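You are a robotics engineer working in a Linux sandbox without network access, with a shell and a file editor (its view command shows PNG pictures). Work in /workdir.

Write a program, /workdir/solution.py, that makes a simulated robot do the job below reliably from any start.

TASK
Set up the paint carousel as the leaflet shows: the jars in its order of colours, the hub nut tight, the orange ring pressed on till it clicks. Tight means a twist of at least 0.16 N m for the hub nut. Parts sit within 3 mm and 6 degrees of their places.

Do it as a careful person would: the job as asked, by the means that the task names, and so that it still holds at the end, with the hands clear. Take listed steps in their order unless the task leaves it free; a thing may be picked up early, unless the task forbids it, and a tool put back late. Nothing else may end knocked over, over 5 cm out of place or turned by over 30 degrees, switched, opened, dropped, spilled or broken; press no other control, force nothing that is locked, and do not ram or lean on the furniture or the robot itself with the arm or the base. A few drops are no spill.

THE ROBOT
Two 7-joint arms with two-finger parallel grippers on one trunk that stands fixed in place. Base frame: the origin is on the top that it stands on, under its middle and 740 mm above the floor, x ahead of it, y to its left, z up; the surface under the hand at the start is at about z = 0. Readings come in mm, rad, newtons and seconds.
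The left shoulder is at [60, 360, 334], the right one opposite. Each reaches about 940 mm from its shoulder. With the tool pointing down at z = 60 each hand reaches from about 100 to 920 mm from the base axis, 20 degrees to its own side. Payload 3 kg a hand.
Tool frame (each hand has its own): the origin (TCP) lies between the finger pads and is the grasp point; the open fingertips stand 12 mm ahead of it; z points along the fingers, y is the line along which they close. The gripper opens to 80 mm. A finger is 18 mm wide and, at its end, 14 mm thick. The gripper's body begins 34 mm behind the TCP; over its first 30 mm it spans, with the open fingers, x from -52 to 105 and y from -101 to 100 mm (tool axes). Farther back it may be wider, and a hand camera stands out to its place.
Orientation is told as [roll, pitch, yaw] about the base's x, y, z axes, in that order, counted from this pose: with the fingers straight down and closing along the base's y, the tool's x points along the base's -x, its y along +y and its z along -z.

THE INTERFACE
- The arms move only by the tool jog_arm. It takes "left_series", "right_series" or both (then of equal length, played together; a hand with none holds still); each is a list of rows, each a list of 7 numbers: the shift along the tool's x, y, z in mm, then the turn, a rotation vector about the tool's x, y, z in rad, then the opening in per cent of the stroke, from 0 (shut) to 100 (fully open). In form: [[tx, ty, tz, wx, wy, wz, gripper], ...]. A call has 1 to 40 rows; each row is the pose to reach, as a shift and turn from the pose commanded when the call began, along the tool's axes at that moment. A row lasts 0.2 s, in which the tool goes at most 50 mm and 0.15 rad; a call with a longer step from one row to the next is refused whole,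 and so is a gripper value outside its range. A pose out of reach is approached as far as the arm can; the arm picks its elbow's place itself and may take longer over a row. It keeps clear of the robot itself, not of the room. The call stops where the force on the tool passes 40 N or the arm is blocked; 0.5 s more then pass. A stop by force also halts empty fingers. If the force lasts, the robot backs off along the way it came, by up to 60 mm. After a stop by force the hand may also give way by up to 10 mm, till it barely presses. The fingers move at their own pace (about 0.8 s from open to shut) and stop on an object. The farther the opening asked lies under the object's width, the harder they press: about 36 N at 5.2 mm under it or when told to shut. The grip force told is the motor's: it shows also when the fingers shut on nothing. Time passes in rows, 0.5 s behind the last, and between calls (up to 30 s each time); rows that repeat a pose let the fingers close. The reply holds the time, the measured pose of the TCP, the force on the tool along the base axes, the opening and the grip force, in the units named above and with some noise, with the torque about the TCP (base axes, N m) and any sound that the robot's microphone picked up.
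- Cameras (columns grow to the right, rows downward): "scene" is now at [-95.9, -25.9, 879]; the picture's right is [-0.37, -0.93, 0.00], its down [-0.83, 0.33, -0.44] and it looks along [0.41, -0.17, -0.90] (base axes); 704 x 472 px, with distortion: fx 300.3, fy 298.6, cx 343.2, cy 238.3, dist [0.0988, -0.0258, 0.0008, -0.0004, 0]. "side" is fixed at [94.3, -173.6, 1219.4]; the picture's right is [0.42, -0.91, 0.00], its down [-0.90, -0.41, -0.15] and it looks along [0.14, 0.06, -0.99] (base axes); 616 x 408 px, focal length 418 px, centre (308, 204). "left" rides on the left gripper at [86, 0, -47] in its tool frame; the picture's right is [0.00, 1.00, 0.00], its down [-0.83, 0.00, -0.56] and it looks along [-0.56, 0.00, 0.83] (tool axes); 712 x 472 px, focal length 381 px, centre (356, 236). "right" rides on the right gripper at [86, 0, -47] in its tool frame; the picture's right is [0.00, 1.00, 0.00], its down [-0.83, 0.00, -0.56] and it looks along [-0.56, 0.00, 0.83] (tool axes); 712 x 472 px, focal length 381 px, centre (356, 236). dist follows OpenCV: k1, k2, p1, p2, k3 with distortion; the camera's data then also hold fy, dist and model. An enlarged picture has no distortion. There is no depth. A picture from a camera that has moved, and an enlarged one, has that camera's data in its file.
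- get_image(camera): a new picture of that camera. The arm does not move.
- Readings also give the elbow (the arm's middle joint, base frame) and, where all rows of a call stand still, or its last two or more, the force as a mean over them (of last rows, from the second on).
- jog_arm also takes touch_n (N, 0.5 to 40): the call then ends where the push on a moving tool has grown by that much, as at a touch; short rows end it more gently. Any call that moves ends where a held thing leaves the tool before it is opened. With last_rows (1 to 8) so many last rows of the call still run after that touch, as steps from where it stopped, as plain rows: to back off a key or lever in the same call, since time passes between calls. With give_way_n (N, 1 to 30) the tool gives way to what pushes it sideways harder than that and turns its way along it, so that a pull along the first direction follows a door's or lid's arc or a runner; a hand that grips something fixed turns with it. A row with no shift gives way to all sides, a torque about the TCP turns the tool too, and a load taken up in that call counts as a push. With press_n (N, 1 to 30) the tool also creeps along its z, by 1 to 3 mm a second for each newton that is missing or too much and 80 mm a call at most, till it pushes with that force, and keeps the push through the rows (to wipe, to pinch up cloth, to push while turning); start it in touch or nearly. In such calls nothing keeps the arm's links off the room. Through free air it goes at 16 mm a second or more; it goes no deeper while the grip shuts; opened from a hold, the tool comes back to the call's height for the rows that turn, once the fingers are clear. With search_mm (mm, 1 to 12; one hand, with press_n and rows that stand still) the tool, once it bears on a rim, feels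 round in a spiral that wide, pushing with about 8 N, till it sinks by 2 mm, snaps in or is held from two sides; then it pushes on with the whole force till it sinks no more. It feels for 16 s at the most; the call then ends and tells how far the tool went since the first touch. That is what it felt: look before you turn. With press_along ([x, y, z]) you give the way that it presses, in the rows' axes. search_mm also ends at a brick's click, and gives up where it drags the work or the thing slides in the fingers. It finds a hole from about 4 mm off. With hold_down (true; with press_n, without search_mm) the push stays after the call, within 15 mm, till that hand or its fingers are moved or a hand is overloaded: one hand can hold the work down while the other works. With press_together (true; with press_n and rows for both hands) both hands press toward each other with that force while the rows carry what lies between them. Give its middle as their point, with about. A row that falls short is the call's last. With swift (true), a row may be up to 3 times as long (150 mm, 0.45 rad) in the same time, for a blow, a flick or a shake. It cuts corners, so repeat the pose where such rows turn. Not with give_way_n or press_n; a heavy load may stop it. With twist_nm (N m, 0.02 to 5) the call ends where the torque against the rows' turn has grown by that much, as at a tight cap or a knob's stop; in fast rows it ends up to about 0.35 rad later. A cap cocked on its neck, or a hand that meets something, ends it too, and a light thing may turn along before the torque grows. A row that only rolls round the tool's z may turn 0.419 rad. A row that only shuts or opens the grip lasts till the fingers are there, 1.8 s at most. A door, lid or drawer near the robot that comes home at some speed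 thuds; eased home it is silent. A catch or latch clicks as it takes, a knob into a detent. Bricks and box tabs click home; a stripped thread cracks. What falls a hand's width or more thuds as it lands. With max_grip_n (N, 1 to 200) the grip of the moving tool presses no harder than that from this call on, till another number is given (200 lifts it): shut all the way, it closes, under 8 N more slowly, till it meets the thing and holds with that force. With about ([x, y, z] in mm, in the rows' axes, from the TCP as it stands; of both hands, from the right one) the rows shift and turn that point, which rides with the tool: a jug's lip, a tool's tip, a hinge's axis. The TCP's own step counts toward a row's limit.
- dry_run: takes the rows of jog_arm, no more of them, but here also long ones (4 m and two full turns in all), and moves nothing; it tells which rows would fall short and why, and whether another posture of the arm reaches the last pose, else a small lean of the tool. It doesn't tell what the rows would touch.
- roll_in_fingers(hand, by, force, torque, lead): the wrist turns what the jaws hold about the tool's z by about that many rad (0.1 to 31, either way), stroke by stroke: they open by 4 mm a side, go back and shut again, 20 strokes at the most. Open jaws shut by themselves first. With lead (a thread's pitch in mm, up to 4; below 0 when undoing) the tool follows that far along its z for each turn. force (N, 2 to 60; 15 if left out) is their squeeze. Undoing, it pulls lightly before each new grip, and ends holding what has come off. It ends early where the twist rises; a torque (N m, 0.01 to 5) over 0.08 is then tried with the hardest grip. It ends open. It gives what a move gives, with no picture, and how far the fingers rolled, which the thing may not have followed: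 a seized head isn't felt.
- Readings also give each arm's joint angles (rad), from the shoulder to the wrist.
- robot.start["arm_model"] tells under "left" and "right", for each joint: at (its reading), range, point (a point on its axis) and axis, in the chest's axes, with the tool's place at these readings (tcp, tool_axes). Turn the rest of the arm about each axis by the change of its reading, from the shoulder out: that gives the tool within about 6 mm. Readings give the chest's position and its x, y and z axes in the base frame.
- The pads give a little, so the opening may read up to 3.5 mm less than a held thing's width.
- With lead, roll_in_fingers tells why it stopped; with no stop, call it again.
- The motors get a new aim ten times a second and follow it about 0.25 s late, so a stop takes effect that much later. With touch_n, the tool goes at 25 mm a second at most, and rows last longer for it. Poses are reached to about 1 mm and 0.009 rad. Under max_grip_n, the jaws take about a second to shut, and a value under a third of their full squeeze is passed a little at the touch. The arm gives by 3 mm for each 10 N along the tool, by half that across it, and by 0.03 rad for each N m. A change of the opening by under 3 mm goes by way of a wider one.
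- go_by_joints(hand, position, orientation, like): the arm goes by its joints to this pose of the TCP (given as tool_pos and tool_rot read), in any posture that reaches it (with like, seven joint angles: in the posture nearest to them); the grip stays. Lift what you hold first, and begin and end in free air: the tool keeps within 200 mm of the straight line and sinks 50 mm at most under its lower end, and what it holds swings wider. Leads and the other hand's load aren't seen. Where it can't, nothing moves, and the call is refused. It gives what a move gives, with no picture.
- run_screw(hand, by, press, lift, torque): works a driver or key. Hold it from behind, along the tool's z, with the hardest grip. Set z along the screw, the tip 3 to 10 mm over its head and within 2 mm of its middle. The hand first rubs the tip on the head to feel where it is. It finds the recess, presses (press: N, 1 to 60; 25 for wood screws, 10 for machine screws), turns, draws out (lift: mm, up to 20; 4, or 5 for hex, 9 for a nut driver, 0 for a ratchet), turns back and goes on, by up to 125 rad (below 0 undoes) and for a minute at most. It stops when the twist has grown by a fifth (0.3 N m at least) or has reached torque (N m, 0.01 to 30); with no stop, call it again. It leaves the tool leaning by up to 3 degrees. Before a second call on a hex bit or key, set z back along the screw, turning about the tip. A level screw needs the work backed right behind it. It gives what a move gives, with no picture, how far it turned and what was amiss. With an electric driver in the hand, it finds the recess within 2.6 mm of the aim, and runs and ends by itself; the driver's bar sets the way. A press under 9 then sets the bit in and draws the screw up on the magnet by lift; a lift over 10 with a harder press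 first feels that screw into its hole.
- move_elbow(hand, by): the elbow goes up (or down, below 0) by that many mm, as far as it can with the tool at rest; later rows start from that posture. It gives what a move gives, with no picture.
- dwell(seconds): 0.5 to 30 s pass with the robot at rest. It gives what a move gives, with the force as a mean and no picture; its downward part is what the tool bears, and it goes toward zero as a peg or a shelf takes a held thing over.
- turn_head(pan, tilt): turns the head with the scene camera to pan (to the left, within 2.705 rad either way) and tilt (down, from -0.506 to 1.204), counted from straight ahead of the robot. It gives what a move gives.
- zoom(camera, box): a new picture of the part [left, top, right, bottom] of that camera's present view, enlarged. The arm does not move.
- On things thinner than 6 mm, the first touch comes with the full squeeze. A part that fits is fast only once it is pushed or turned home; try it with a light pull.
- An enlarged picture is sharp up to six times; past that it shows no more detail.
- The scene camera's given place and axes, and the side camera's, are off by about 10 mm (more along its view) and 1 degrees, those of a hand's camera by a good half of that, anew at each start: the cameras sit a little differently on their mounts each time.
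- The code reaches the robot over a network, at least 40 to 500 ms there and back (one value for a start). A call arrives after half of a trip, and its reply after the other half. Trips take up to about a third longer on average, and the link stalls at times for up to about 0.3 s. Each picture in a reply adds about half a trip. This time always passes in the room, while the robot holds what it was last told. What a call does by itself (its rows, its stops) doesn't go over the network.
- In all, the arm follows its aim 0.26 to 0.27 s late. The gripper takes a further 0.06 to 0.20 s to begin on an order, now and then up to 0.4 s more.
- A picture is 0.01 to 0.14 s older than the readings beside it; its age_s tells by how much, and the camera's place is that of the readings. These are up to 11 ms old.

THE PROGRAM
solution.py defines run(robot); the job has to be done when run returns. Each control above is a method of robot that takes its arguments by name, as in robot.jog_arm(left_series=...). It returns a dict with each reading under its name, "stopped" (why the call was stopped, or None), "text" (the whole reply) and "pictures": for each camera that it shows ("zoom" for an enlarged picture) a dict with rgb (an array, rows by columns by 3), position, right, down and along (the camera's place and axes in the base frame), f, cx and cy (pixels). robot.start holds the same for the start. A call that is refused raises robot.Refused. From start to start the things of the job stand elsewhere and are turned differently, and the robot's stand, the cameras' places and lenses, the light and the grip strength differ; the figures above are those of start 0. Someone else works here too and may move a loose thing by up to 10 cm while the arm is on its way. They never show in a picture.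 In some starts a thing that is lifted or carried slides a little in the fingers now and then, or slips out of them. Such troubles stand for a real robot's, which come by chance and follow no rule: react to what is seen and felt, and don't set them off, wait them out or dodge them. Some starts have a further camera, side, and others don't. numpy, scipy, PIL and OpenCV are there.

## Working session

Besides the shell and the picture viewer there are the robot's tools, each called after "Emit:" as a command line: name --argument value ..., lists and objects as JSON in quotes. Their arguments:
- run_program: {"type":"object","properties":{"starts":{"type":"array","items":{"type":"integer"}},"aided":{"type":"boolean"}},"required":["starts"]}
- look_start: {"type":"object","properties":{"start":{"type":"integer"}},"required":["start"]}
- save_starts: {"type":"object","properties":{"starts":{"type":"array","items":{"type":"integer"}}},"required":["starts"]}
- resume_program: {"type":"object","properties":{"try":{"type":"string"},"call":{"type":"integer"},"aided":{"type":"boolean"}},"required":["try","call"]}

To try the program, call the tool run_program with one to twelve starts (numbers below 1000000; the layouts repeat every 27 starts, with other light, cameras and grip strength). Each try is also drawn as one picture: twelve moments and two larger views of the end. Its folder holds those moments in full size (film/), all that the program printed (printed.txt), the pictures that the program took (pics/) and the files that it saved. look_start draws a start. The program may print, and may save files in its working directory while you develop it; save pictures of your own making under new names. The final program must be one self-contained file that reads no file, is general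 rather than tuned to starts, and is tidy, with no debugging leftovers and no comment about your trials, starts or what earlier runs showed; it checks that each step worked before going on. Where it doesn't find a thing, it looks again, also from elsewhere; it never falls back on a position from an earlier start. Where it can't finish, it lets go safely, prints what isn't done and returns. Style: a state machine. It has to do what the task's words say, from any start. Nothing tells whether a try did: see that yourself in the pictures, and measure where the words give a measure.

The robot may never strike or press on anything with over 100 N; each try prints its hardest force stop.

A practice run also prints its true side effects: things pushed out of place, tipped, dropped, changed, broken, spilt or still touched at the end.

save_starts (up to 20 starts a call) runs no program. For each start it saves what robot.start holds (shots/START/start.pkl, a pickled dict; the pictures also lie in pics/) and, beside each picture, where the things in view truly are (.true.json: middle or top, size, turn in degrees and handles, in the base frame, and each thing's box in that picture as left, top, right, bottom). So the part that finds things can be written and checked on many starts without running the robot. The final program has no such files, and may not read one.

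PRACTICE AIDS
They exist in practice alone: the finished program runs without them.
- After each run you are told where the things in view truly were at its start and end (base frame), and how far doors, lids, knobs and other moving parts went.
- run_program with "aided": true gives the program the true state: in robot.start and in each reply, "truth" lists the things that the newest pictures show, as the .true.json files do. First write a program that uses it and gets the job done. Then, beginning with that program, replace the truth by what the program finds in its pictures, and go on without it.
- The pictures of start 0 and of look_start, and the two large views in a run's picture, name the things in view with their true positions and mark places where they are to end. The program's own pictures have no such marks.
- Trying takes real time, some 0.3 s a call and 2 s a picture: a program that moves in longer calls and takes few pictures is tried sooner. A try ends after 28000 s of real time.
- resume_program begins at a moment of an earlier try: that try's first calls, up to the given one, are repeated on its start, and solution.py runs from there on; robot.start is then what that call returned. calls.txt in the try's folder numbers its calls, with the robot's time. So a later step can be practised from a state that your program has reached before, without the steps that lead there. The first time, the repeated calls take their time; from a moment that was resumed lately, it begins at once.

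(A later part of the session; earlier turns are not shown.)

```bash
cd /workdir && cat src/e_find.py
```

```text
# ---------------------------------------------------------------- finding things

class Grid:
    """A level grid over the part of the table that some views show (rows along x)."""

    def __init__(self, views, step):
        corners = np.concatenate([v.on_level(np.array([[0, 0], [0, 1], [1, 0], [1, 1]]) * v.size, 0)
                                  for v in views])
        low = np.clip(corners.min(0)[:2], (-80, -900), (700, 700))
        high = np.clip(corners.max(0)[:2], low + 100, (860, 900))
        self.step, self.low = step, low
        self.xy = np.stack(np.meshgrid(*map(np.arange, low, high, (step, step)), indexing="ij"), -1)

    def points(self, z):
        return np.dstack([self.xy, np.full(self.xy.shape[:2], z)])

    def blend(self, views, z, layer, unseen=0.0):
        """The mean over the views of layer(view) at that height, scaled to -1..1."""
        total, weight = 1e-3 * unseen, 1e-3
        for view in views:
            pixels = view.project(self.points(z))
            seen = view.read(view.clear, pixels)
            total, weight = total + seen * (2 * view.read(np.float32(layer(view)), pixels) - 1), weight + seen
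        return total / weight

    def mean_over(self, values, zone, reach, yaw):
        """At each cell, the mean of values over zone(x, y), turned by yaw and put on that cell."""
        steps = np.arange(-int(reach / self.step), int(reach / self.step) + 1) * self.step
        x, y = np.meshgrid(steps, steps, indexing="ij")
        kernel = np.float32(zone(np.cos(yaw) * x + np.sin(yaw) * y, np.cos(yaw) * y - np.sin(yaw) * x))
        return cv2.filter2D(np.float32(values), -1, kernel / kernel.sum(), borderType=cv2.BORDER_CONSTANT)

    def best_match(self, pattern, reach, yaws, allowed=True):
        """The pose where the zones of a pattern [(values, zone)] all agree best, and how well."""
        best = -1.0, None
        for yaw in yaws:
            means = np.array([self.mean_over(values, zone, reach, yaw) for values, zone in pattern])
            score = np.where(allowed, (means.mean(0) + means.min(0)) / 2, -1)
            cell = np.unravel_index(score.argmax(), score.shape)
            if score[cell] > best[0]:
                best = score[cell], Pose([*self.xy[cell], 0], spun(yaw))
        return best

    def away_from(self, bodies, margin):
        points = self.points(3.0)
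        return np.all([body.distance(points) > margin for body in bodies] or [True], 0)


def strip(x0, x1, y0, y1):
    return lambda x, y: (x >= x0) & (x <= x1) & (y >= y0) & (y <= y1)


def annulus(r0, r1):
    return lambda x, y: (np.hypot(x, y) >= r0) & (np.hypot(x, y) <= r1)


def without(zone, hole):
    return lambda x, y: zone(x, y) & ~hole(x, y)


def is_table(view):
    return view.table


def is_grey(view):
    """Neutral things are bluer than the tan table."""
    return (norm(view.tones[..., 1:] - [-0.12, 0.25]) < 0.17) * (1 - view.table)


def is_dark(view):
    return (view.tones[..., 0] < -0.45) * is_grey(view)


def is_paper(view):
    return (view.tones[..., 0] > -1.0) * (1 - view.table)


def find_base(views):
    grid = Grid(views, 5.0)
    grey, table = grid.blend(views, 5, is_grey), grid.blend(views, 0, is_table)
    pattern = [(grey, strip(-70, 70, -210, -70)), (grey, strip(-70, 70, -70, 70)),
               (table, without(strip(-104, 104, -244, 104), strip(-84, 84, -224, 84))),
               (grid.blend(views, 45, is_dark), strip(-45, 45, -45, 45))]
    score, pose = grid.best_match(pattern, 270, np.arange(-np.pi, np.pi, np.pi / 30))
    return pose if score > 0.4 else None


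def fitted_card(views, foot, width, height, lean):
    shape = Shape([Box((0, -width / 2, 0), (2, width / 2, height))],
                  bulk=[Box((0, -width / 2, -60), (140, width / 2, height))])
    guesses = [foot * Pose([0, y, 0], turned([0, lean, 0])) for y in range(-90, 91, 15)]
    fits = [fit_pose(views, shape, guess, SLIDE_AND_SPIN, (10, 4)) for guess in guesses]
    return Body(shape, max(fits, key=lambda fit: fit.quality).pose)


def find_cards(views, known):
    """The cards, first by the line where each stands on the table, and the space behind them."""
    grid, cards = Grid(views, 4.0), []
    paper, table = grid.blend(views, 0, is_paper), grid.blend(views, 0, is_table)
    for width, height, lean in CARDS:
        half, free = width / 2, grid.away_from(known + cards, 12)
        ends = without(strip(-10, 12, -half - 30, half + 30), strip(-20, 20, -half - 8, half + 8))
        pattern = [(table, strip(-24, -2, -half, half)), (table, ends),
                   (np.where(free, paper, -1), strip(2, 24, -half, half))]
        score, foot = grid.best_match(pattern, half + 40, np.arange(-0.8, 0.81, 0.04))
        if score > 0.3:
            cards.append(fitted_card(views, foot, width, height, lean))
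    if len(cards) == len(CARDS):
        cards.append(Body(BEHIND_CARDS, Pose([max(card.pose.p[0] for card in cards), 0, 0])))
    return cards


def tone_at(views, points, blockers=()):
    """The typical tone of these points in the views that show most of them, or None."""
    tones = []
    for view in views:
        seen = view.shows(points, blockers)
        if seen.mean() > 0.5:
            tones.append(np.median(view.read(view.tones, view.project(points[seen])), 0))
    return np.median(tones, 0) if tones else None


def by_its_dots(views, pose):
    """The turntable's pose, spun about its axis so that the colours of its four dots agree."""
    angles = np.arange(120) * np.pi / 60
    points = pose.world(norm(DOTS[0, :2]) * heading(angles) + 5 * UP)
    contrast = np.zeros((120, 3))
    for view in views:
        seen = view.shows(points)
        if seen.sum() > 20:
            tones = view.read(view.tones, view.project(points[seen]))
            contrast[seen] += tones - np.median(tones, 0)
    dots = unit(np.array([TONES[colour] for colour in DOT_COLOURS]) - TONES["white"])
    score = sum(np.roll(contrast @ dot, -30 * k + near) for k, dot in enumerate(dots) for near in (-2, 0, 2))
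    return pose * Pose([0, 0, 0], spun(angles[score.argmax()]))


def fitted_turntable(views, guess, is_level):
    pose = fit_pose(views, Shape(TURNTABLE.solids), guess, SLIDE if is_level else IN_SPACE, (12, 7, 4, 2)).pose
    return fit_pose(views, TURNTABLE, by_its_dots(views, pose), SLIDE_AND_SPIN if is_level else range(6), (3, 2, 1.5, 1))


def find_turntable(views, known):
    """The turntable, flat on the table."""
    grid = Grid(views, 4.0)
    pattern = [(grid.blend(views, 8, is_grey), annulus(25, 105)),
               (grid.blend(views, 3, is_table), annulus(122, 140)),
               (grid.blend(views, 32, is_dark), annulus(0, 18))]
    score, pose = grid.best_match(pattern, 145, [0.0], grid.away_from(known, 60))
    fit = fitted_turntable(views, pose, True) if score > 0.35 else None
    return fit.pose if fit and fit.quality > 0.3 else None


def find_fallen_turntable(views):
    """The turntable, flat on the table or propped up on something."""
    grid, fits = Grid(views, 4.0), []
    for z in (0, 20, 40, 60, 80):
        dark = grid.blend(views, z + 8, is_dark)
        pattern = [(grid.blend(views, z + 8, is_grey), annulus(25, 105)), (-dark, annulus(35, 60)),
                   (grid.blend(views, z + 30, is_dark), annulus(0, 18))]
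        score, pose = grid.best_match(pattern, 110, [0.0])
        if score > 0.3:
            tilts = [0 * UP, *(0.25 * heading(np.arange(6) * np.pi / 3))] if z else []
            fits += [fitted_turntable(views, Pose(pose.p + z * UP, turned(tilt)), False) for tilt in tilts]
            fits += [] if z else [fitted_turntable(views, pose, True)]
    print("   fallen", [(f.pose.p.round().tolist(), round(f.pose.lean, 2), round(f.quality, 2)) for f in sorted(fits, key=lambda f: -f.quality)[:6]])  # dev
    best = max(fits, key=lambda fit: fit.quality + 0.05 * (fit.pose.p[2] == 0), default=None)
    return best.pose if best and best.quality > 0.4 else None


# For each round kind of part: the circles (radius, height) that mark it from above,
# and where its colour is read (radii, height).
ROUND_KINDS = {
    "jar": ([(17.7, 42)], ((5, 9, 13), 42)),
    "cup": ([(26, 56)], ((20, 25), 56)),
    "ring": ([(30, 14), (16, 14)], ((21, 25), 14)),
    "bearing": ([(24, 12), (13, 12)], ((17, 20), 12)),
    "nut": ([(16, 18), (16, 18), (5, 18)], ((9, 12), 18)),
    "scrubber": ([(19.6, 4)], ((9, 13, 17), 6)),
}
MOST_DOUBT = 7.0


def kind_of(name):
    return "jar" if name in JARS else name


def face_points(name):
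    """Points of a part's upper face, in its own frame."""
    if name == "sponge":
        return np.array([(x, y, 26.0) for x in (-18, -9, 0, 9, 18) for y in (-11, 0, 11)])
    radii, z = ROUND_KINDS[kind_of(name)][1]
    return joined(circle(r, z, count=12) for r in radii)[0]


class Slopes:
    """The directions of a picture's edges, laid on level planes."""

    def __init__(self, view, grid):
        self.view, self.grid, self.planes = view, grid, {}
        blur = 0.35 * grid.step / view.scale(view.on_level(view.centre, 20))
        self.image = cv2.GaussianBlur(np.sqrt(view.image), (0, 0), blur)

    def plane(self, z):
        if z not in self.planes:
            pixels = self.view.project(self.grid.points(z))
            level = self.view.read(self.image, pixels)
            gx, gy = (cv2.Scharr(level, -1, *order) / 32 for order in ((0, 1), (1, 0)))
            xx, yy, xy = (cv2.transform(a * b, np.ones((1, 3))) for a, b in ((gx, gx), (gy, gy), (gx, gy)))
            weight = cv2.erode(self.view.read(self.view.clear, pixels), None) / (xx + yy + 0.08)
            self.planes[z] = (xx - yy) * weight, 2 * xy * weight
        return self.planes[z]

    def roundness(self, radius, z):
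        """At each cell, how well the edges follow a circle around it at that height."""
        step = self.grid.step
        reach = int(radius / step + 3)
        x, y = np.mgrid[-reach:reach + 1, -reach:reach + 1] * step
        shell = np.exp(-0.5 * ((np.hypot(x, y) - radius) / (0.6 * step)) ** 2)
        shell, double = np.float32(shell / shell.sum()), np.float32(2 * np.arctan2(y, x))
        return sum(cv2.filter2D(values, -1, shell * wave(double))
                   for values, wave in zip(self.plane(z), (np.cos, np.sin)))


def peaks(grid, score, least, most, apart=8.0):
    """The places of the highest scores."""
    top, best = (score >= cv2.dilate(score, np.ones((9, 9), np.uint8))) & (score > least), []
    for xy in grid.xy[top][np.argsort(-score[top])]:
        if len(best) < most and all(norm(xy - other) > apart for other in best):
            best.append(xy)
    return best


def sponge_guesses(view, known):
    grid, inside = Grid([view], 3.0), strip(-24, 24, -17, 17)
    like = grid.blend([view], 26, lambda view: tone_gap(view.tones, "sponge") < 1.7)
    pattern = [(like, inside), (0.5 - like / 2, without(strip(-31, 31, -24, 24), inside))]
    free = grid.away_from(known, 10)
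    for _ in range(2):
        score, pose = grid.best_match(pattern, 40, np.arange(18) * np.pi / 18, free)
        if score < 0.3:
            return
        yield pose
        free = free & (norm(grid.xy - pose.p[:2]) > 35)


def guesses_in(view, kinds, known):
    """(kind, pose) of what may be a part in one picture."""
    grid = Grid([view], 1.8)
    slopes, free = Slopes(view, grid), grid.away_from(known, 10)
    for kind in kinds:
        if kind == "sponge":
            yield from ((kind, pose) for pose in sponge_guesses(view, known))
        else:
            score = np.mean([slopes.roundness(r, z) for r, z in ROUND_KINDS[kind][0]], 0)
            yield from ((kind, Pose([*xy, 0])) for xy in peaks(grid, score * free, 0.3, 16))


def on_table(views, shape, pose):
    """The share of the ground around a standing part that looks like the table."""
    points, body = pose.world(circle(shape.radius + 9, 0, count=32)[0]), Body(shape, pose)
    values = [view.read(view.table, view.project(points))[view.shows(points, [body])] for view in views]
    return max([v.mean() for v in values if len(v) > 5], default=0.0)


class TableTop:
    """Where some views show the table, or nothing but these loose bodies on it."""

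    def __init__(self, views, loose):
        self.layers = {view: np.maximum(view.table, view.cover(loose, 3)) for view in views}

    def is_bare(self, spot, radius):
        rings = np.array([spot + circle(share * radius, 0, count=24)[0] for share in (0.2, 0.6, 1)])
        return any(view.shows(rings[-1]).all() and view.read(layer, view.project(rings)).mean(1).min() > 0.85
                   for view, layer in self.layers.items())


def level_freedoms(name, pose):
    return SLIDE_AND_SPIN if name in LIKENESS or np.sin(pose.lean) > UPRIGHT else SLIDE


Sighting = namedtuple("Sighting", "kind pose quality tone")


def sightings(views, names, known):
    """What stands upright on the table, apart from the `known` bodies, and may be one of these parts."""
    found = []
    for view in views:
        for kind, guess in guesses_in(view, sorted({kind_of(name) for name in names}), known):
            kin = [name for name in names if kind_of(name) == kind]
            tone = tone_at([view], guess.world(face_points(kin[0])), known)
            if (tone is None or min(tone_gap(tone, name) for name in kin) > 5
                    or any(s.kind == kind and s.quality > 0.5 and norm(s.pose.p - guess.p) < 5 for s in found)):
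                continue
            shape, near = SHAPES[kin[0]], [body for body in known if body.distance(guess.p) < 150]
            fit = fit_pose(views, shape, guess, level_freedoms(kind, guess), (4, 3, 2), near)
            if fit.quality > 0.3 and on_table(views, shape, fit.pose) > 0.3:
                found.append(Sighting(kind, fit.pose, fit.quality, tone))
    return found


def named(found, names, believed):
    """Gives the sightings their names, each name and each spot once: {name: pose}."""
    spots = []
    for sighting in sorted(found, key=lambda s: -s.quality):
        spot = next((spot for spot in spots if norm(spot[0].pose.p - sighting.pose.p) < 30), None)
        spot.append(sighting) if spot else spots.append([sighting])

    def doubt(name, sighting):
        if sighting.kind != kind_of(name):
            return np.inf
        stayed = name in believed and norm(believed[name].p - sighting.pose.p) < 6
        return tone_gap(sighting.tone, name) + 8 * (1 - sighting.quality) - 2 * stayed

    doubts = np.array([[min(MOST_DOUBT, *(doubt(name, s) for s in spot)) for spot in spots] for name in names])
    return {names[i]: min(spots[j], key=lambda s: doubt(names[i], s)).pose
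            for i, j in zip(*linear_sum_assignment(doubts)) if doubts[i, j] < MOST_DOUBT}


# ---------------------------------------------------------------- finding a part that fell

def is_coloured_like(view, name):
    return np.clip(4 - tone_gap(view.tones, name, 0.4), 0, 1) * (1 - view.table)


def best_spots(grid, scores, reach, known):
    """The three best points of {height: scores} that are within `reach` of a support, but not inside one."""
    found, best = [], []
    for z, score in scores.items():
        for xy in peaks(grid, score, 0.3, 8, 35.0):
            gap = min(body.distance(np.append(xy, z)) for body in known)
            if gap > -8 and min(gap, z) < reach:
                found.append((score[tuple(np.int32(np.round((xy - grid.low) / grid.step)))], np.append(xy, z)))
    for _, spot in sorted(found, key=lambda option: -option[0]):
        best += [spot] if all(norm((spot - other)[:2]) > 35 for other in best) else []
    return best[:3]


def coloured_spots(views, name, known, masked):
    """Middles of patches in a part's colour that are none of the `masked` bodies."""
    grid, radius, scores = Grid(views, 3.0), SHAPES[name].radius, {}
    likeness = {view: is_coloured_like(view, name) * (1 - view.cover(masked, 2)) for view in views}
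    for z in range(12, 135, 12):
        like = grid.blend(views, z, likeness.get, unseen=-1.0)
        scores[z] = (grid.mean_over(like, annulus(0, 0.7 * radius), 30, 0)
                     - grid.mean_over(like, annulus(40, 52), 55, 0) - z / 800)
    return best_spots(grid, scores, radius + 16, known)


def round_spots(views, name, known):
    """Middles of what is round like the part standing on one of the floors."""
    grid, half = Grid(views, 1.8), SHAPES[name].height / 2
    slopes, circles = [Slopes(view, grid) for view in views], ROUND_KINDS[kind_of(name)][0]
    scores = {floor + half: sum(s.roundness(r, floor + z) for s in slopes for r, z in circles) / len(circles)
              for floor in FLOORS}
    return best_spots(grid, scores, half + 3, known)


class Outlines:
    """The directions of a picture's edges, spread by a millimetre or two, and where it has a part's colour."""

    def __init__(self, view, name, point):
        self.view, self.pixel = view, float(1 / view.scale(point))
        self.likeness = cv2.GaussianBlur(np.float32(is_coloured_like(view, name)) ** 2, (0, 0), self.pixel)
        image = cv2.GaussianBlur(np.sqrt(view.image), (0, 0), 0.4 * self.pixel)
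        gx, gy = (cv2.Scharr(image, -1, *order) * self.pixel / 32 for order in ((1, 0), (0, 1)))
        xx, yy, xy = (cv2.transform(a * b, np.ones((1, 3))) for a, b in ((gx, gx), (gy, gy), (gx, gy)))
        self.field = cv2.GaussianBlur(cv2.merge([xx - yy, 2 * xy]) / (xx + yy + 0.1)[..., None], (0, 0), self.pixel)

    def read(self, layer, pixels, body, shifts):
        """A layer at some pixels of a body, for each shift of that body."""
        moves = self.view.project(body.middle + shifts) - self.view.project(body.middle)
        return self.view.read(layer, np.float32(pixels) + np.float32(moves[:, None]))

    def agreement(self, body, shifts, blockers):
        """For each shift of a body, how well its edges run along the picture's."""
        view, (points, tangents) = self.view, body.shape.edges(body.pose.local(self.view.camera.p))
        points = body.pose.world(points)
        pixels, seen = view.project(points), view.shows(points, blockers)
        along = unit(view.project(points + 0.1 * tangents @ body.pose.R.T) - pixels)
        wanted = np.stack([along[:, 1] ** 2 - along[:, 0] ** 2, -2 * along[:, 0] * along[:, 1]], -1) * seen[:, None]
        found = self.read(self.field, pixels, body, shifts).reshape(len(shifts), -1)
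        return found @ np.float32(wanted).ravel() / (seen.sum() + 10)

    def colouring(self, body, shifts):
        """For each shift of a body, the share of the part's colour inside its outline and just round it."""
        step = int(3 * self.pixel) + 1
        inside = self.view.cover([body])[::step, ::step]
        zones = [np.argwhere(zone)[:, ::-1] * step for zone in (inside, cv2.dilate(inside, None) - inside)]
        return np.array([self.read(self.likeness, zone, body, shifts).mean(1) if len(zone) else 0 * shifts[:, 0]
                         for zone in zones])


def orientations(name, leans, count):
    """The ways in which a part can be turned at each of these leans, `count` of them to a full turn."""
    spins = (0, np.pi / 2) if name == "sponge" else (0,)
    return [spun(yaw) @ turned([0, lean, 0]) @ spun(spin) for lean in leans for spin in spins
            for yaw in np.arange(count if np.sin(lean) > 0.01 or name == "sponge" else 1) * 2 * np.pi / count
            if lean < 2 or name not in TWO_FACED]


def lattice(*axes):
    return np.array(list(itertools.product(*axes)), float)


def can_rest(body, others):
    """Whether a body lies on the table or on others without reaching into them."""
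    points = np.vstack([body.skin(), body.middle])
    lowest = points[:, 2].min()
    depths = [solid.distance(other.pose.local(points)).min()
              for other in others for solid in other.shape.solids if solid not in HOLDERS]
    return min([lowest, *depths]) > -3.5 and min([lowest, *(other.distance(points).min() for other in others)]) < 7


def examine(views, name, spot, blockers, care):
    """The best fit of a part whose middle is near that spot, at rest on the table or propped up on
    something; with a `care` of 1 roughly, with 2 closely. Its quality is 0 if it cannot be the part."""
    shape, outlines = SHAPES[name], [Outlines(view, name, spot) for view in views]
    level = lattice(range(-18, 19, 2), range(-18, 19, 2), [0])
    space = lattice(*[range(-12, 13, 5 - care)] * 3)
    rests = orientations(name, (0, 1.88) if name == "scrubber" else (0, np.pi / 2, np.pi), 24)
    props = orientations(name, np.linspace(0, np.pi, 4 * care + 1), 12 * care)

    def scores_of(body, shifts):
        return sum(o.agreement(body, shifts, blockers) + [1.5, -1.5] @ o.colouring(body, shifts) for o in outlines)

    def best_placed(poses, shifts, count):
        scores = np.array([scores_of(Body(shape, pose), shifts) for pose in poses])
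        return [poses[k].shifted(shifts[scores[k].argmax()]) for k in np.argsort(-scores.max(1))[:count]]

    def judged(fit, doubt=0.0):
        body = Body(shape, fit.pose)
        inside, around = np.hstack([o.colouring(body, np.zeros((1, 3))) for o in outlines])
        quality = (fit.quality + 0.3 * (inside - around).mean()) * fit.count / (fit.count + 25) - doubt
        return fit._replace(quality=quality * (inside.max() > 0.12 and can_rest(body, blockers)))

    fits = [judged(fit_pose(views, shape, pose, SLIDE_AND_SPIN, (3, 2, 1, 1), blockers))
            for pose in best_placed([resting(shape, spot, axes) for axes in rests], level, 3 * care)]
    if any(body.distance(spot) < shape.radius + 25 for body in blockers):
        for pose in best_placed([Pose(spot - shape.height / 2 * axes[:, 2], axes) for axes in props], space, 3 * care ** 2):
            middle, freedoms = Pose(Body(shape, pose).middle, pose.R), range(6 if name == "sponge" else 5)
            fits.append(judged(fit_pose(views, shape, pose, freedoms, (4, 3, 2, 1, 1), blockers, middle), 0.1))
    best = max(fits, key=lambda fit: fit.quality)
    print("   examine", spot.round(), "->", Body(shape, best.pose).middle.round(1), best.pose.R[:, 2], "q %.2f n %d" % best[1:], np.hstack([o.colouring(Body(shape, best.pose), np.zeros((1, 3))) for o in outlines]).mean(1), "|", *["%.1f:%.2f" % (f.pose.lean, f.quality) for f in sorted(fits, key=lambda f: -f.quality)[:4]])  # dev
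    return best


def distinct(spots):
    return [spot for k, spot in enumerate(spots) if all(norm(spot - other) > 12 for other in spots[:k])]
```

```bash
cd /workdir && cat src/f_arm.py; cat dev/drop.py; cat dev/suffix.py; cat dev/fl.sh; cat /tmp/t31.py
```

```text
# ---------------------------------------------------------------- the arms

class Trouble(Exception):
    """A step did not go as planned."""


def subdivided(path, step, turn=0.13):
    """The poses after the first of a path, at most `step` and `turn` apart."""
    poses = []
    for a, b in zip(path, path[1:]):
        rotation = rotvec_of(a.R.T @ b.R)
        count = int(max(norm(b.p - a.p) / step, norm(rotation) / turn)) + 1
        poses += [Pose(a.p + share * (b.p - a.p), a.R @ turned(share * rotation))
                  for share in np.arange(1, count + 1) / count]
    return poses


def offset(a, b):
    """How far apart two poses are: distance and angle."""
    return norm(a.p - b.p), norm(rotvec_of(a.R.T @ b.R))


def wrist_of(pose):
    return pose.world(-250 * UP)


def camera_pose(target, distance, yaw, pitch=0.0):
    """The tool's pose from which its camera looks at that point."""
    axes = tool_axes(0, pitch, yaw)
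    return Pose(target - axes @ (distance * CAMERA_AIM + CAMERA_PLACE), axes)


class Arm:
    """One arm with its gripper and camera."""

    STROKE = 80.0
    WRIST_MIDDLE, WRIST_SPAN = -0.785, 2.86  # of the left arm; the right one is its mirror image

    def __init__(self, robot, side):
        self.robot, self.side, self.reply = robot, side, robot.start
        self.sign = 1 if side == "left" else -1
        self.shoulder = np.array([60.0, 360.0 * self.sign, 0.0])
        self.rest = self.from_polar([484, 1.05 * self.sign, 410, 0, 0, 0])
        self.lens, self.aim, self.sounds = Lens(), self.STROKE, []
        self.balked = []  # places of the wrist that it fell short of

    def read(self, name):
        return np.array(self.reply[f"{self.side}_{name}"])

    @property
    def pose(self):
        return Pose(self.read("tool_pos"), tool_axes(*self.read("tool_rot")))

    @property
    def opening(self):
        return float(self.read("opening"))

    @property
    def free_turn(self):
        """How far the wrist can still turn clockwise."""
        return self.WRIST_SPAN + self.sign * (self.read("joint angles")[6] - self.WRIST_MIDDLE)

    def polar(self, pose):
        """Radius and azimuth about the shoulder, height, roll, pitch and the wrist's turn."""
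        d, (roll, pitch, yaw) = pose.p - self.shoulder, tool_angles(pose.R)
        azimuth = bearing_of(d)
        return np.array([norm(d[:2]), azimuth, d[2], roll, pitch,
                         wrap(yaw - azimuth, self.WRIST_MIDDLE * self.sign)])

    def from_polar(self, polar):
        radius, azimuth, z, roll, pitch, wrist = polar
        return Pose(self.shoulder + radius * heading(azimuth) + z * UP, tool_axes(roll, pitch, wrist + azimuth))

    def links(self, pose):
        """The middles of balls that roughly fill the wrist and the forearm, with the tool at that pose."""
        along, knuckle = pose.R[:, 2], pose.world(-210 * UP)
        across = unit(np.cross(along, (self.shoulder - knuckle) * [1, 1, 0]))
        wrist = knuckle + 88 * np.cross(across, along)
        forearm = unit(self.shoulder + 334 * UP - wrist)
        return wrist + np.array([-bulge * self.sign * across + back * forearm
                                 for bulge, back in ((0, 0), (75, 0), (0, 110), (60, 110), (0, 220))])

    def swing(self, stops):
        """A path round the shoulder, after the first of these poses; the wrist stays within its range."""
        path, polars = [], [self.polar(stop) for stop in stops]
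        for a, b in zip(polars, polars[1:]):
            count = int(max(abs(b[1] - a[1]) / 0.4, abs(b[5] - a[5]) / 1.5)) + 1
            path += [self.from_polar(a + (b - a) * (k + 1) / count) for k in range(count)]
        return path

    def series(self, rows):
        return {f"{self.side}_series": [[*map(float, row), 100 * self.aim / self.STROKE] for row in rows]}

    def rows_through(self, poses):
        rows, turn, back = [], np.zeros(3), self.pose.inverse()
        for pose in poses:
            local = back * pose
            ways = rotvec_of(local.R) + 2 * np.pi * np.arange(-1, 2)[:, None] * unit(rotvec_of(local.R))
            turn = ways[norm(ways - turn).argmin()]
            rows.append([*local.p, *turn])
        return rows

    def note(self, reply):
        self.reply = reply
        self.sounds += re.findall(r"heard: (.*)", reply["text"])
        return reply["stopped"]

    def jog(self, rows, **options):
        """Plays rows of shift and turn; returns why they stopped early, if they did."""
        try:
            return self.note(self.robot.jog_arm(**self.series(rows), **options))
        except self.robot.Refused as refusal:
            raise Trouble(f"the {self.side} arm refused to move: {refusal}") from refusal

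    def rehearse(self, path):
        try:
            return self.robot.dry_run(**self.series(self.rows_through(path)))["text"]
        except self.robot.Refused:
            return "it would fall short"

    def can_follow(self, path):
        return "fall short" not in self.rehearse(path)

    def can_reach(self, pose):
        """Whether any posture reaches that pose."""
        verdict = self.rehearse([pose])
        return "fall short" not in verdict or "another posture of the arm reaches" in verdict

    def jump(self, pose):
        """Goes to a pose by the joints, into the posture with the elbow upright, if it can.
        At rest the shoulder is swivelled, which turns its bulge out of the other arm's way."""
        radius, azimuth, z, _, _, wrist = self.polar(pose)
        shoulder, elbow = (radius - 470) / 370 - (z - 190) / 800, 2.45 - (radius - 470) / 245 - (z - 190) / 800
        swivel = 1.5 if pose is self.rest else 0.0
        like = [-azimuth * self.sign - swivel, shoulder, swivel, elbow, 0, np.pi - shoulder - elbow, wrist * self.sign]
        try:
            self.note(self.robot.go_by_joints(hand=self.side, position=pose.p.tolist(), like=[float(q) for q in like],
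                                              orientation=tool_angles(pose.R).tolist()))
        except self.robot.Refused:
            return False
        return offset(self.pose, pose)[0] < 10

    def follow(self, path, step=42.0, **options):
        """Moves along a path; returns why it stopped early, if it did."""
        while path:
            poses = subdivided([self.pose, *path], step)
            now, path = poses[:38], poses[38:]
            stopped = self.jog(self.rows_through(now + now[-1:]), **options)
            if stopped:
                return stopped
            distance, angle = offset(self.pose, now[-1])
            if distance > 12 or angle > 0.06:
                self.balked.append(wrist_of(now[-1]))
                raise Trouble(f"the {self.side} arm fell short of its aim")
        return None

    def go(self, path, step=42.0, **options):
        stopped = self.follow(path, step, **options)
        if stopped:
            raise Trouble(f"the {self.side} arm was stopped: {stopped}")

    def lower(self, pose, back=UP):
        """Feels its way to a pose, in stages that take out the arm's error; tells how far short it ended."""
        for rise, step in ((30, 10.0), (13, 5.0), (0, 2.0)):
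            stage = pose.shifted(rise * back)
            if (self.pose.p - stage.p) @ back > 1 and self.follow([stage], step, touch_n=4):
                break
        return (self.pose.p - pose.p) @ back

    def twist(self, angle, pitch=0.0, step=0.25, **options):
        """Turns clockwise about the tool's z, sinking as along a thread of that pitch."""
        angles = np.linspace(0, angle, int(abs(angle) / step) + 2)[1:]
        return self.jog([(0, 0, pitch * a / (2 * np.pi), 0, 0, a) for a in [*angles, angle, angle]], **options)

    def press(self, force, **options):
        """Pushes down with that force, on the spot."""
        if self.pose.R[2, 2] > -0.999:
            options["press_along"] = [float(v) for v in -UP @ self.pose.R]
        return self.jog([np.zeros(6)] * 8, press_n=force, **options)

    def open(self, width):
        self.aim = min(width, self.STROKE)
        self.jog([np.zeros(6)])

    def shut(self, force):
        self.aim = 0.0
        self.jog([np.zeros(6)] * 2, max_grip_n=force)

    def look(self):
        picture = self.robot.get_image(camera=self.side)["pictures"][self.side]
        return View(picture, self.pose, self.opening, self.lens)

    def enlarge(self, view, point, span):
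        """A closer picture of what the present view shows within `span` of a point."""
        half = np.minimum(span / view.scale(point) * view.size / view.size[1], view.size / 2)
        middle = np.clip(view.project(point), half, view.size - half)
        box = [int(v) for v in (*(middle - half), *(middle + half))]
        return View(self.robot.zoom(camera=self.side, box=box)["pictures"]["zoom"], view.tool, self.opening, self.lens)

# ---- experiment: drop parts on the way
import os as _os
_S=int(_os.getcwd().split('start')[-1]); _RNG=np.random.default_rng(_S); _DROPPED=Counter()
_carry=Job.carry
def carry(self):
    n=self.name
    if self.aside or _DROPPED[n]>=_PLAN.get(n,0): return _carry(self)
    _DROPPED[n]+=1; arm=self.arm; top,hover,_=self.move.ladder
    arm.go([hover],step=20.0)
    P=subdivided([arm.pose,top]+self.move.route,30.0)
    near=[k for k,p in enumerate(P) if BASE.distance(self.room.base.local(p.at_height(3).p))<(113 if n=='turntable' else 10) or norm((p.p-self.room.base.p)[:2])<135]
    if _RNG.random()<.6: near=range(2,len(P))
    k=max(int(_RNG.choice(near))-2,0); print('DROP',n,k,len(P),P[k].p,P[min(k+2,len(P)-1)].p-self.room.base.p)
    if k>30: arm.go(P[:k-20],step=31.); P=P[k-20:]; k=20
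    Q=(P+P[-1:]*6)[:k+6]; rows=arm.rows_through(Q)
    arm.note(arm.robot.jog_arm(**{arm.side+'_series':[[*map(float,r),0 if j<k else min(100,(self.grip.width+16)/.8)] for j,r in enumerate(Q and rows)]}))
    arm.jog([np.zeros(6)]*2)
    raise Trouble('dropped on purpose')
Job.carry=carry
_PLAN={'bearing':1,'turntable':int(_S%3==0),'nut':1,'sponge':1,'cup':1,'scrubber':1,'ring':1}|{JARS[k]:1 for k in _RNG.choice(12,4,replace=False)}


# ---- dev only
import pickle as _pk, time as _tm, builtins as _bi, traceback as _tb
np.set_printoptions(precision=2,suppress=True,linewidth=200,legacy='1.25')
_LOG=open('log.txt','w'); _T0=_tm.time(); _N=[0]; _JOB=[None]
def print(*a): _bi.print(*a,file=_LOG,flush=True)
class _Spy:
    def __init__(s,r): s.r=r; s.start=r.start; s.Refused=r.Refused; s.last=r.start; s.n=0; s.dry=0
    def __getattr__(s,name):
        def call(**k):
            if _tm.time()-_T0>3300: raise RuntimeError('WATCHDOG')
            try: r=getattr(s.r,name)(**k)
            except s.r.Refused as e: print('    REFUSED',name,str(e)[:200]); raise
            s.n+=1
            if name=='dry_run':
                s.dry+=1
                if 'fall short' in r['text']: print('    dry',len(list(k.values())[0]),r['text'][r['text'].index('fall short'):][:230].replace('\n',' '))
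            elif name in('get_image','zoom'):
                pic=list(r['pictures'].values())[0]; _N[0]+=1
                e=dict(hand=k['camera'],pic=pic,truth=r.get('truth'),read={a:b for a,b in s.last.items() if a not in('pictures','text','truth','arm_model')},tag=_JOB[0].tag if _JOB[0] else '',name=getattr(_JOB[0],'name',None))
                ok,e['png']=cv2.imencode('.png',pic['rgb']); e['pic']={a:b for a,b in pic.items() if a!='rgb'}
                with open('views.pkl','ab') as f: _pk.dump(e,f)
                n=e['name']; TN={'thrust bearing':'bearing','rinse cup':'cup','brush scrubber':'scrubber','hub nut':'nut','blotting block':'sponge','splash ring':'ring'}
                t=[t for t in e['truth'] or [] if TN.get(t['name'],t['name'].split()[0])==n]; h=k['camera']
                print('    pic',_N[0]-1,h,*[('TRUE',x['centre'],x['yaw'],x['tilt'],'in tool',Pose(s.last[h+'_tool_pos'],tool_axes(*s.last[h+'_tool_rot'])).local(x['centre']).round(1).tolist()) for x in t])
            else:
                s.last=r; h=k.get('hand') or ('left' if 'left_series' in k else 'right')
                x=[l for l in r['text'].split('\n') if l.startswith(('heard','stopped')) or 'out of reach' in l]
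                print('   ',s.n,r['clock'],name[:3],h[0],len(k.get(h+'_series',[])),{a:b for a,b in k.items() if 'series' not in a and a not in('like','position','orientation','hand')} or '',r[h+'_tool_pos'],r[h+'_tool_rot'],'F',r[h+'_contact_force'],'Mz',r[h+'_moment'][2],'o',r[h+'_opening'],'q3',r[h+'_joint angles'][2],*[l[:130] for l in x])
            return r
        return call
def _wrap(name):
    f=getattr(Job,name)
    def g(self,*a,**k):
        if _tm.time()-_T0>3300: raise RuntimeError('WATCHDOG')
        self.tag=name; print(name.upper(),getattr(self,'name',''),'real %.0f'%(_tm.time()-_T0))
        try: return f(self,*a,**k)
        except Trouble as e: print('  TROUBLE',e); raise
    g.__name__=name; setattr(Job,name,g)
for _n in 'wake survey calibrate locate choose plan make_room approach grasp carry align put_back seat set_down thread tighten snap_on release verify verify_aside search recover inspect centre finish'.split():
    if hasattr(Job,_n): _wrap(_n)
def run(robot):
    spy=_Spy(robot); j=_JOB[0]=Job(spy); j.tag=''
    try: j.run()
    except Exception: print(_tb.format_exc()); _bi.print('CRASH',_tb.format_exc()[-300:])
    finally: _pk.dump({h:(a.lens.mount.p,a.lens.mount.R,a.lens.table) for h,a in zip(('left','right'),j.arms)}|{'base':j.room.base and (j.room.base.p,j.room.base.R)},open('state.pkl','wb'))
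    _bi.print('left:',j.room.waiting(),dict(j.troubles)); print('END calls',spy.n,'dry',spy.dry,'real %.0f'%(_tm.time()-_T0))
#!/bin/sh
# flow of a run
grep -n -E '^[A-Za-z]' runs/$1/log.txt | grep -v -E ':(APPROACH|GRASP|CARRY|ALIGN|SEAT|RELEASE|VERIFY|CHOOSE|RECOVER|SET_DOWN|WAKE|SURVEY|CALIB|LOCATE|THREAD|TIGHTEN)' | awk -F: '{printf "%s:%s | ", $1,substr($2$3,1,60)}' | sed -E 's/ real [0-9]+//g; s/PLAN /P /g' | cut -c1-${2:-2500}; echo
exec(open('/workdir/dev/lib.py').read())
ims=[];C={}
for a in sys.argv[2:]:
    run,i=a.split(':'); L=C.setdefault(run,None) or load(run); C[run]=L; e=L[int(i)]; im=e['pic']['rgb'].copy(); cv2.putText(im,'%s %s %s'%(a,e['tag'],e['name']),(5,20),0,.6,(255,0,0),2); ims.append(im)
sheet(ims,3,scale=float(sys.argv[1]))
```

```bash
cd /workdir && sed -n 350,410p runs/037_start135/log.txt | cut -c1-220; ls runs/037_start135 | head -20
```

```text
   recognise nut [ 455.57 -324.17    0.  ] [0.9  0.23 0.  ] 0.000 q 0.80 n 87 [-0.02  0.13 -0.77] 1.2350445
GRASP nut real 412
    284 522.6 jog r 5 {'touch_n': 4} [454.3, -323.3, 47.6] [-0.001, 0.002, 2.618] F [0.0, 0.4, -0.3] Mz -0.01 o 56.0 q3 -0.021
    285 524.4 jog r 5 {'touch_n': 4} [455.4, -324.7, 31.7] [-0.001, 0.002, 2.618] F [-0.2, 0.6, -0.2] Mz 0.0 o 56.0 q3 -0.012
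    286 526.8 jog r 8 {'touch_n': 4} [456.3, -324.8, 17.3] [0.004, -0.002, 2.618] F [-0.9, 0.1, -0.6] Mz 0.04 o 56.0 q3 -0.014
    287 528.9 jog r 2 {'max_grip_n': 25} [456.2, -324.9, 17.4] [0.004, 0.0, 2.618] F [-0.5, -0.7, 0.6] Mz 0.0 o 30.9 q3 -0.014
    pic 53 right
   held [-0.91 -0.   17.4 ] seen [-0.87 -0.   17.32] (0.8641975308641975, 81)
    289 531.2 jog r 5  [455.5, -325.0, 79.6] [0.004, -0.002, 2.618] F [-0.8, 0.1, -0.8] Mz 0.0 o 30.9 q3 -0.019
DROP nut 9 13 [ 358.47 -194.13  185.  ] [  0.  -0. 185.]
    290 535.1 jog r 15  [320.0, -159.5, 169.4] [-0.007, 0.004, -2.88] F [0.4, 0.4, -0.1] Mz -0.01 o 47.1 q3 0.147
    291 537.3 jog r 2  [320.0, -159.5, 169.3] [-0.007, 0.004, -2.88] F [0.4, -0.6, -0.6] Mz 0.03 o 0.0 q3 0.148
nut: dropped on purpose
RECOVER nut real 423
    292 538.9 jog r 1  [320.0, -159.5, 169.2] [-0.007, 0.004, -2.881] F [-0.5, -0.1, -0.2] Mz -0.02 o 56.1 q3 0.148
SEARCH nut real 423
    295 541.1 jog r 3  [319.4, -159.5, 185.3] [-0.007, 0.004, -2.88] F [0.1, -0.1, 0.1] Mz -0.01 o 56.1 q3 0.18
    296 543.4 go_ r 0  [370.4, -445.7, 244.9] [-0.003, -0.304, 1.573] F [0.2, -1.0, -1.0] Mz -0.02 o 56.1 q3 -0.251
    297 544.9 jog r 1  [370.5, -445.5, 244.9] [-0.003, -0.302, 1.574] F [-0.2, -0.2, -0.8] Mz -0.01 o 79.9 q3 -0.251
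    pic 54 right
    300 547.9 go_ r 0  [565.2, -333.0, 245.0] [0.002, -0.306, 2.622] F [0.5, 0.7, -0.4] Mz -0.01 o 79.9 q3 0.093
    pic 55 right
   recognise nut [ 320.15 -159.15   89.  ] [0.37 0.98 0.  ] 0.000 q 0.40 n 206 [-0.41 -0.1   0.2 ] 3.9871109
    303 551.1 go_ r 0  [369.0, -188.5, 261.7] [0.0, 0.003, 2.618] F [-0.1, 0.5, -0.1] Mz -0.02 o 79.9 q3 -0.005
    pic 56 right
    pic 57 right
    dry 1 fall short: row 1 (row 1: joint 2, 7 at its end (1 is at the shoulder); short by 11.0 mm and 0.349 rad; another posture of the arm reaches the last pose)
    307 558.0 go_ r 0  [269.9, -131.2, 261.8] [-0.002, -0.002, -0.526] F [0.4, 0.4, 0.3] Mz 0.02 o 79.9 q3 0.037
    pic 58 right
    pic 59 right
    311 566.8 go_ r 0  [348.6, -110.7, 262.0] [-0.004, 0.0, -2.1] F [0.3, 0.2, 0.0] Mz 0.01 o 79.9 q3 -0.14
    pic 60 right
    pic 61 right
   recognise nut [ 320.48 -162.6    89.  ] [ 0.7  -2.47  0.  ] 0.000 q 0.14 n 258 [-0.93 -0.12  0.21] 4.0752597
   parts {'red': [400.0, 159.0], 'orange': [240.0, 80.0], 'yellow': [392.0, 334.0], 'green': [301.0, 151.0], 'teal': [438.0, 86.0], 'blue': [362.0, 39.0], 'purple': [280.0, 20.0], 'pink': [482.0, -84.0], 'brown': [500.0,
   examine [376. 715.  12.] -> [379.4 727.1   9. ] [0. 0. 1.] q 0.00 n 106 [0.06 0.  ] | 0.0:0.00 3.1:0.00 1.6:0.00
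   examine [376. 655.  24.] -> [381.6 678.6  16. ] [-0.62 -0.78  0.  ] q 0.00 n 87 [0.03 0.  ] | 1.6:0.00 1.6:0.00 1.6:0.00
   examine [ 418. -185.   12.] -> [ 403.5 -204.    16. ] [ 1.   -0.05  0.  ] q 0.27 n 206 [0.16 0.05] | 1.6:0.27 1.6:0.22 1.6:0.15 0.8:0.00
   examine [364. -95.  12.] -> [360.  -82.8   9. ] [0. 0. 1.] q 0.00 n 0 [0.45 0.15] | 0.0:0.00 1.6:0.00 1.6:0.00 0.8:-0.10
   examine [ 361. -218.   84.] -> [ 357.9 -207.8   80.6] [ 0.01 -0.69 -0.72] q 0.40 n 230 [0.71 0.12] | 2.4:0.40 2.4:0.39 0.7:0.35 3.1:0.00
   examine [ 357. -200.   71.] -> [ 357.4 -198.8   71.3] [0.   0.04 1.  ] q 0.60 n 199 [0.72 0.07] | 0.0:0.60 2.3:0.45 2.3:0.42 0.0:0.00
   examine [473. 215.   9.] -> [475.1 213.6   9. ] [ 0.  0. -1.] q 0.00 n 151 [0.31 0.26] | 3.1:0.00 0.0:0.00 1.6:0.00 2.3:0.00
   examine [280. -98.  71.] -> [ 262.  -115.8   16. ] [-0.26 -0.97  0.  ] q 0.00 n 0 [0.26 0.14] | 1.6:0.00 0.0:0.00 1.6:0.00 0.0:0.00
    315 593.9 go_ r 0  [386.1, -248.8, 234.8] [-0.002, -0.004, 2.091] F [-0.6, -1.0, -1.0] Mz 0.03 o 79.9 q3 -0.026
    pic 62 right
    pic 63 right
    319 598.2 go_ r 0  [407.1, -169.7, 235.2] [0.004, -0.004, -2.62] F [-0.1, 0.3, 0.7] Mz 0.04 o 79.9 q3 -0.038
    pic 64 right
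    pic 65 right
    323 607.1 go_ r 0  [328.8, -149.0, 234.9] [0.002, -0.002, -1.049] F [-0.3, -0.5, -0.5] Mz -0.01 o 79.9 q3 0.187
    pic 66 right
    pic 67 right
   examine [ 357. -199.   71.] -> [ 357.6 -198.9   70.6] [-0.04 -0.01  1.  ] q 0.80 n 265 [0.9 0.1] | 0.0:0.80 0.0:0.79 0.0:0.78 0.0:0.78
CHOOSE nut real 500
PLAN nut real 500
PLAN nut real 501
MAKE_ROOM nut real 517
  TROUBLE no arm can get at it
nut: no arm can get at it
RECOVER nut real 517
    326 634.7 jog r 1  [328.8, -148.9, 235.0] [0.002, -0.002, -1.049] F [0.3, 0.0, 0.1] Mz 0.0 o 79.9 q3 0.187
calls.txt
film
film.png
log.txt
pics
printed.txt
solution.py
state.pkl
views.pkl
```

```bash
cd /workdir && sed -n 341,395p runs/037_start146/log.txt | grep -E 'examine|pic|DROP|CHOOSE' | cut -c1-200 | tail -12; echo; sed -n 860,899p runs/037_start139/log.txt | grep -E 'examine|pic|DROP|CHOOSE' | cut -c1-200| tail -8; echo; sed -n 1099,1127p runs/037_start142/log.txt | grep -E 'examine|pic|DROP|CHOOSE' | cut -c1-200 | tail -8
```

```text
   examine [334. 194.  48.] -> [342.  181.6   9. ] [0. 0. 1.] q 0.00 n 0 [0.02 0.01] | 0.0:0.00 1.6:0.00 1.6:-0.00 0.8:-0.00
   examine [339. 148.  71.] -> [340.  149.5  71. ] [0.04 0.02 1.  ] q 0.63 n 202 [0.77 0.05] | 0.0:0.63 3.1:0.49 2.5:0.43 0.0:0.00
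   examine [498. 580.   9.] -> [514.  591.5   9. ] [ 0. -0. -1.] q 0.00 n 153 [0.52 0.43] | 3.1:0.00 0.0:0.00 1.6:0.00 2.4:0.00
   examine [444. 182.  71.] -> [429.8 200.2  16. ] [0.5  0.87 0.  ] q 0.00 n 0 [0.46 0.24] | 1.6:0.00 1.6:0.00 1.6:0.00 0.0:0.00
    pic 58 left
    pic 59 left
    pic 60 left
    pic 61 left
    pic 62 left
    pic 63 left
   examine [340. 149.  71.] -> [340.  149.   70.9] [-0.   -0.03  1.  ] q 0.75 n 265 [0.93 0.1 ] | 0.0:0.75 0.0:0.73 0.0:0.73 0.0:0.72
CHOOSE nut real 465

    pic 124 left ('TRUE', [413.0, 160.0, 86.0], 8.0, 60, 'in tool', [60.9, 36.8, 128.6])
    pic 125 left ('TRUE', [413.0, 160.0, 86.0], 8.0, 60, 'in tool', [60.9, 36.8, 128.6])
    pic 126 left ('TRUE', [413.0, 160.0, 86.0], 8.0, 60, 'in tool', [-21.4, -119.1, 128.9])
    pic 127 left ('TRUE', [413.0, 160.0, 86.0], 8.0, 60, 'in tool', [-21.4, -119.1, 128.9])
    pic 128 left ('TRUE', [413.0, 160.0, 86.0], 8.0, 60, 'in tool', [-176.4, -36.3, 129.6])
    pic 129 left ('TRUE', [413.0, 160.0, 86.0], 8.0, 60, 'in tool', [-176.4, -36.3, 129.6])
   examine [292. 132.  51.] -> [293.9 133.3  52. ] [ 0.01 -0.02  1.  ] q 0.48 n 176 [0.61 0.44] | 0.0:0.48 0.3:0.43 0.2:0.42 0.3:0.41
CHOOSE brown real 1138

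    pic 163 right
    pic 164 right
    pic 165 right
    pic 166 right
    pic 167 right
    pic 168 right
   examine [503. -84.  13.] -> [502.2 -83.6  13. ] [0. 0. 1.] q 0.69 n 229 [0.77 0.1 ] | 0.0:0.69 0.0:0.69 0.0:0.68 0.0:0.68
CHOOSE sponge real 1226
```

```bash
cd /workdir && python3 /tmp/t31.py 0.6 037_start135:62 037_start135:65 037_start146:59 037_start139:124 037_start139:125 037_start139:127 037_start142:163 037_start142:165 037_start142:166
```

```text
(no output)
```

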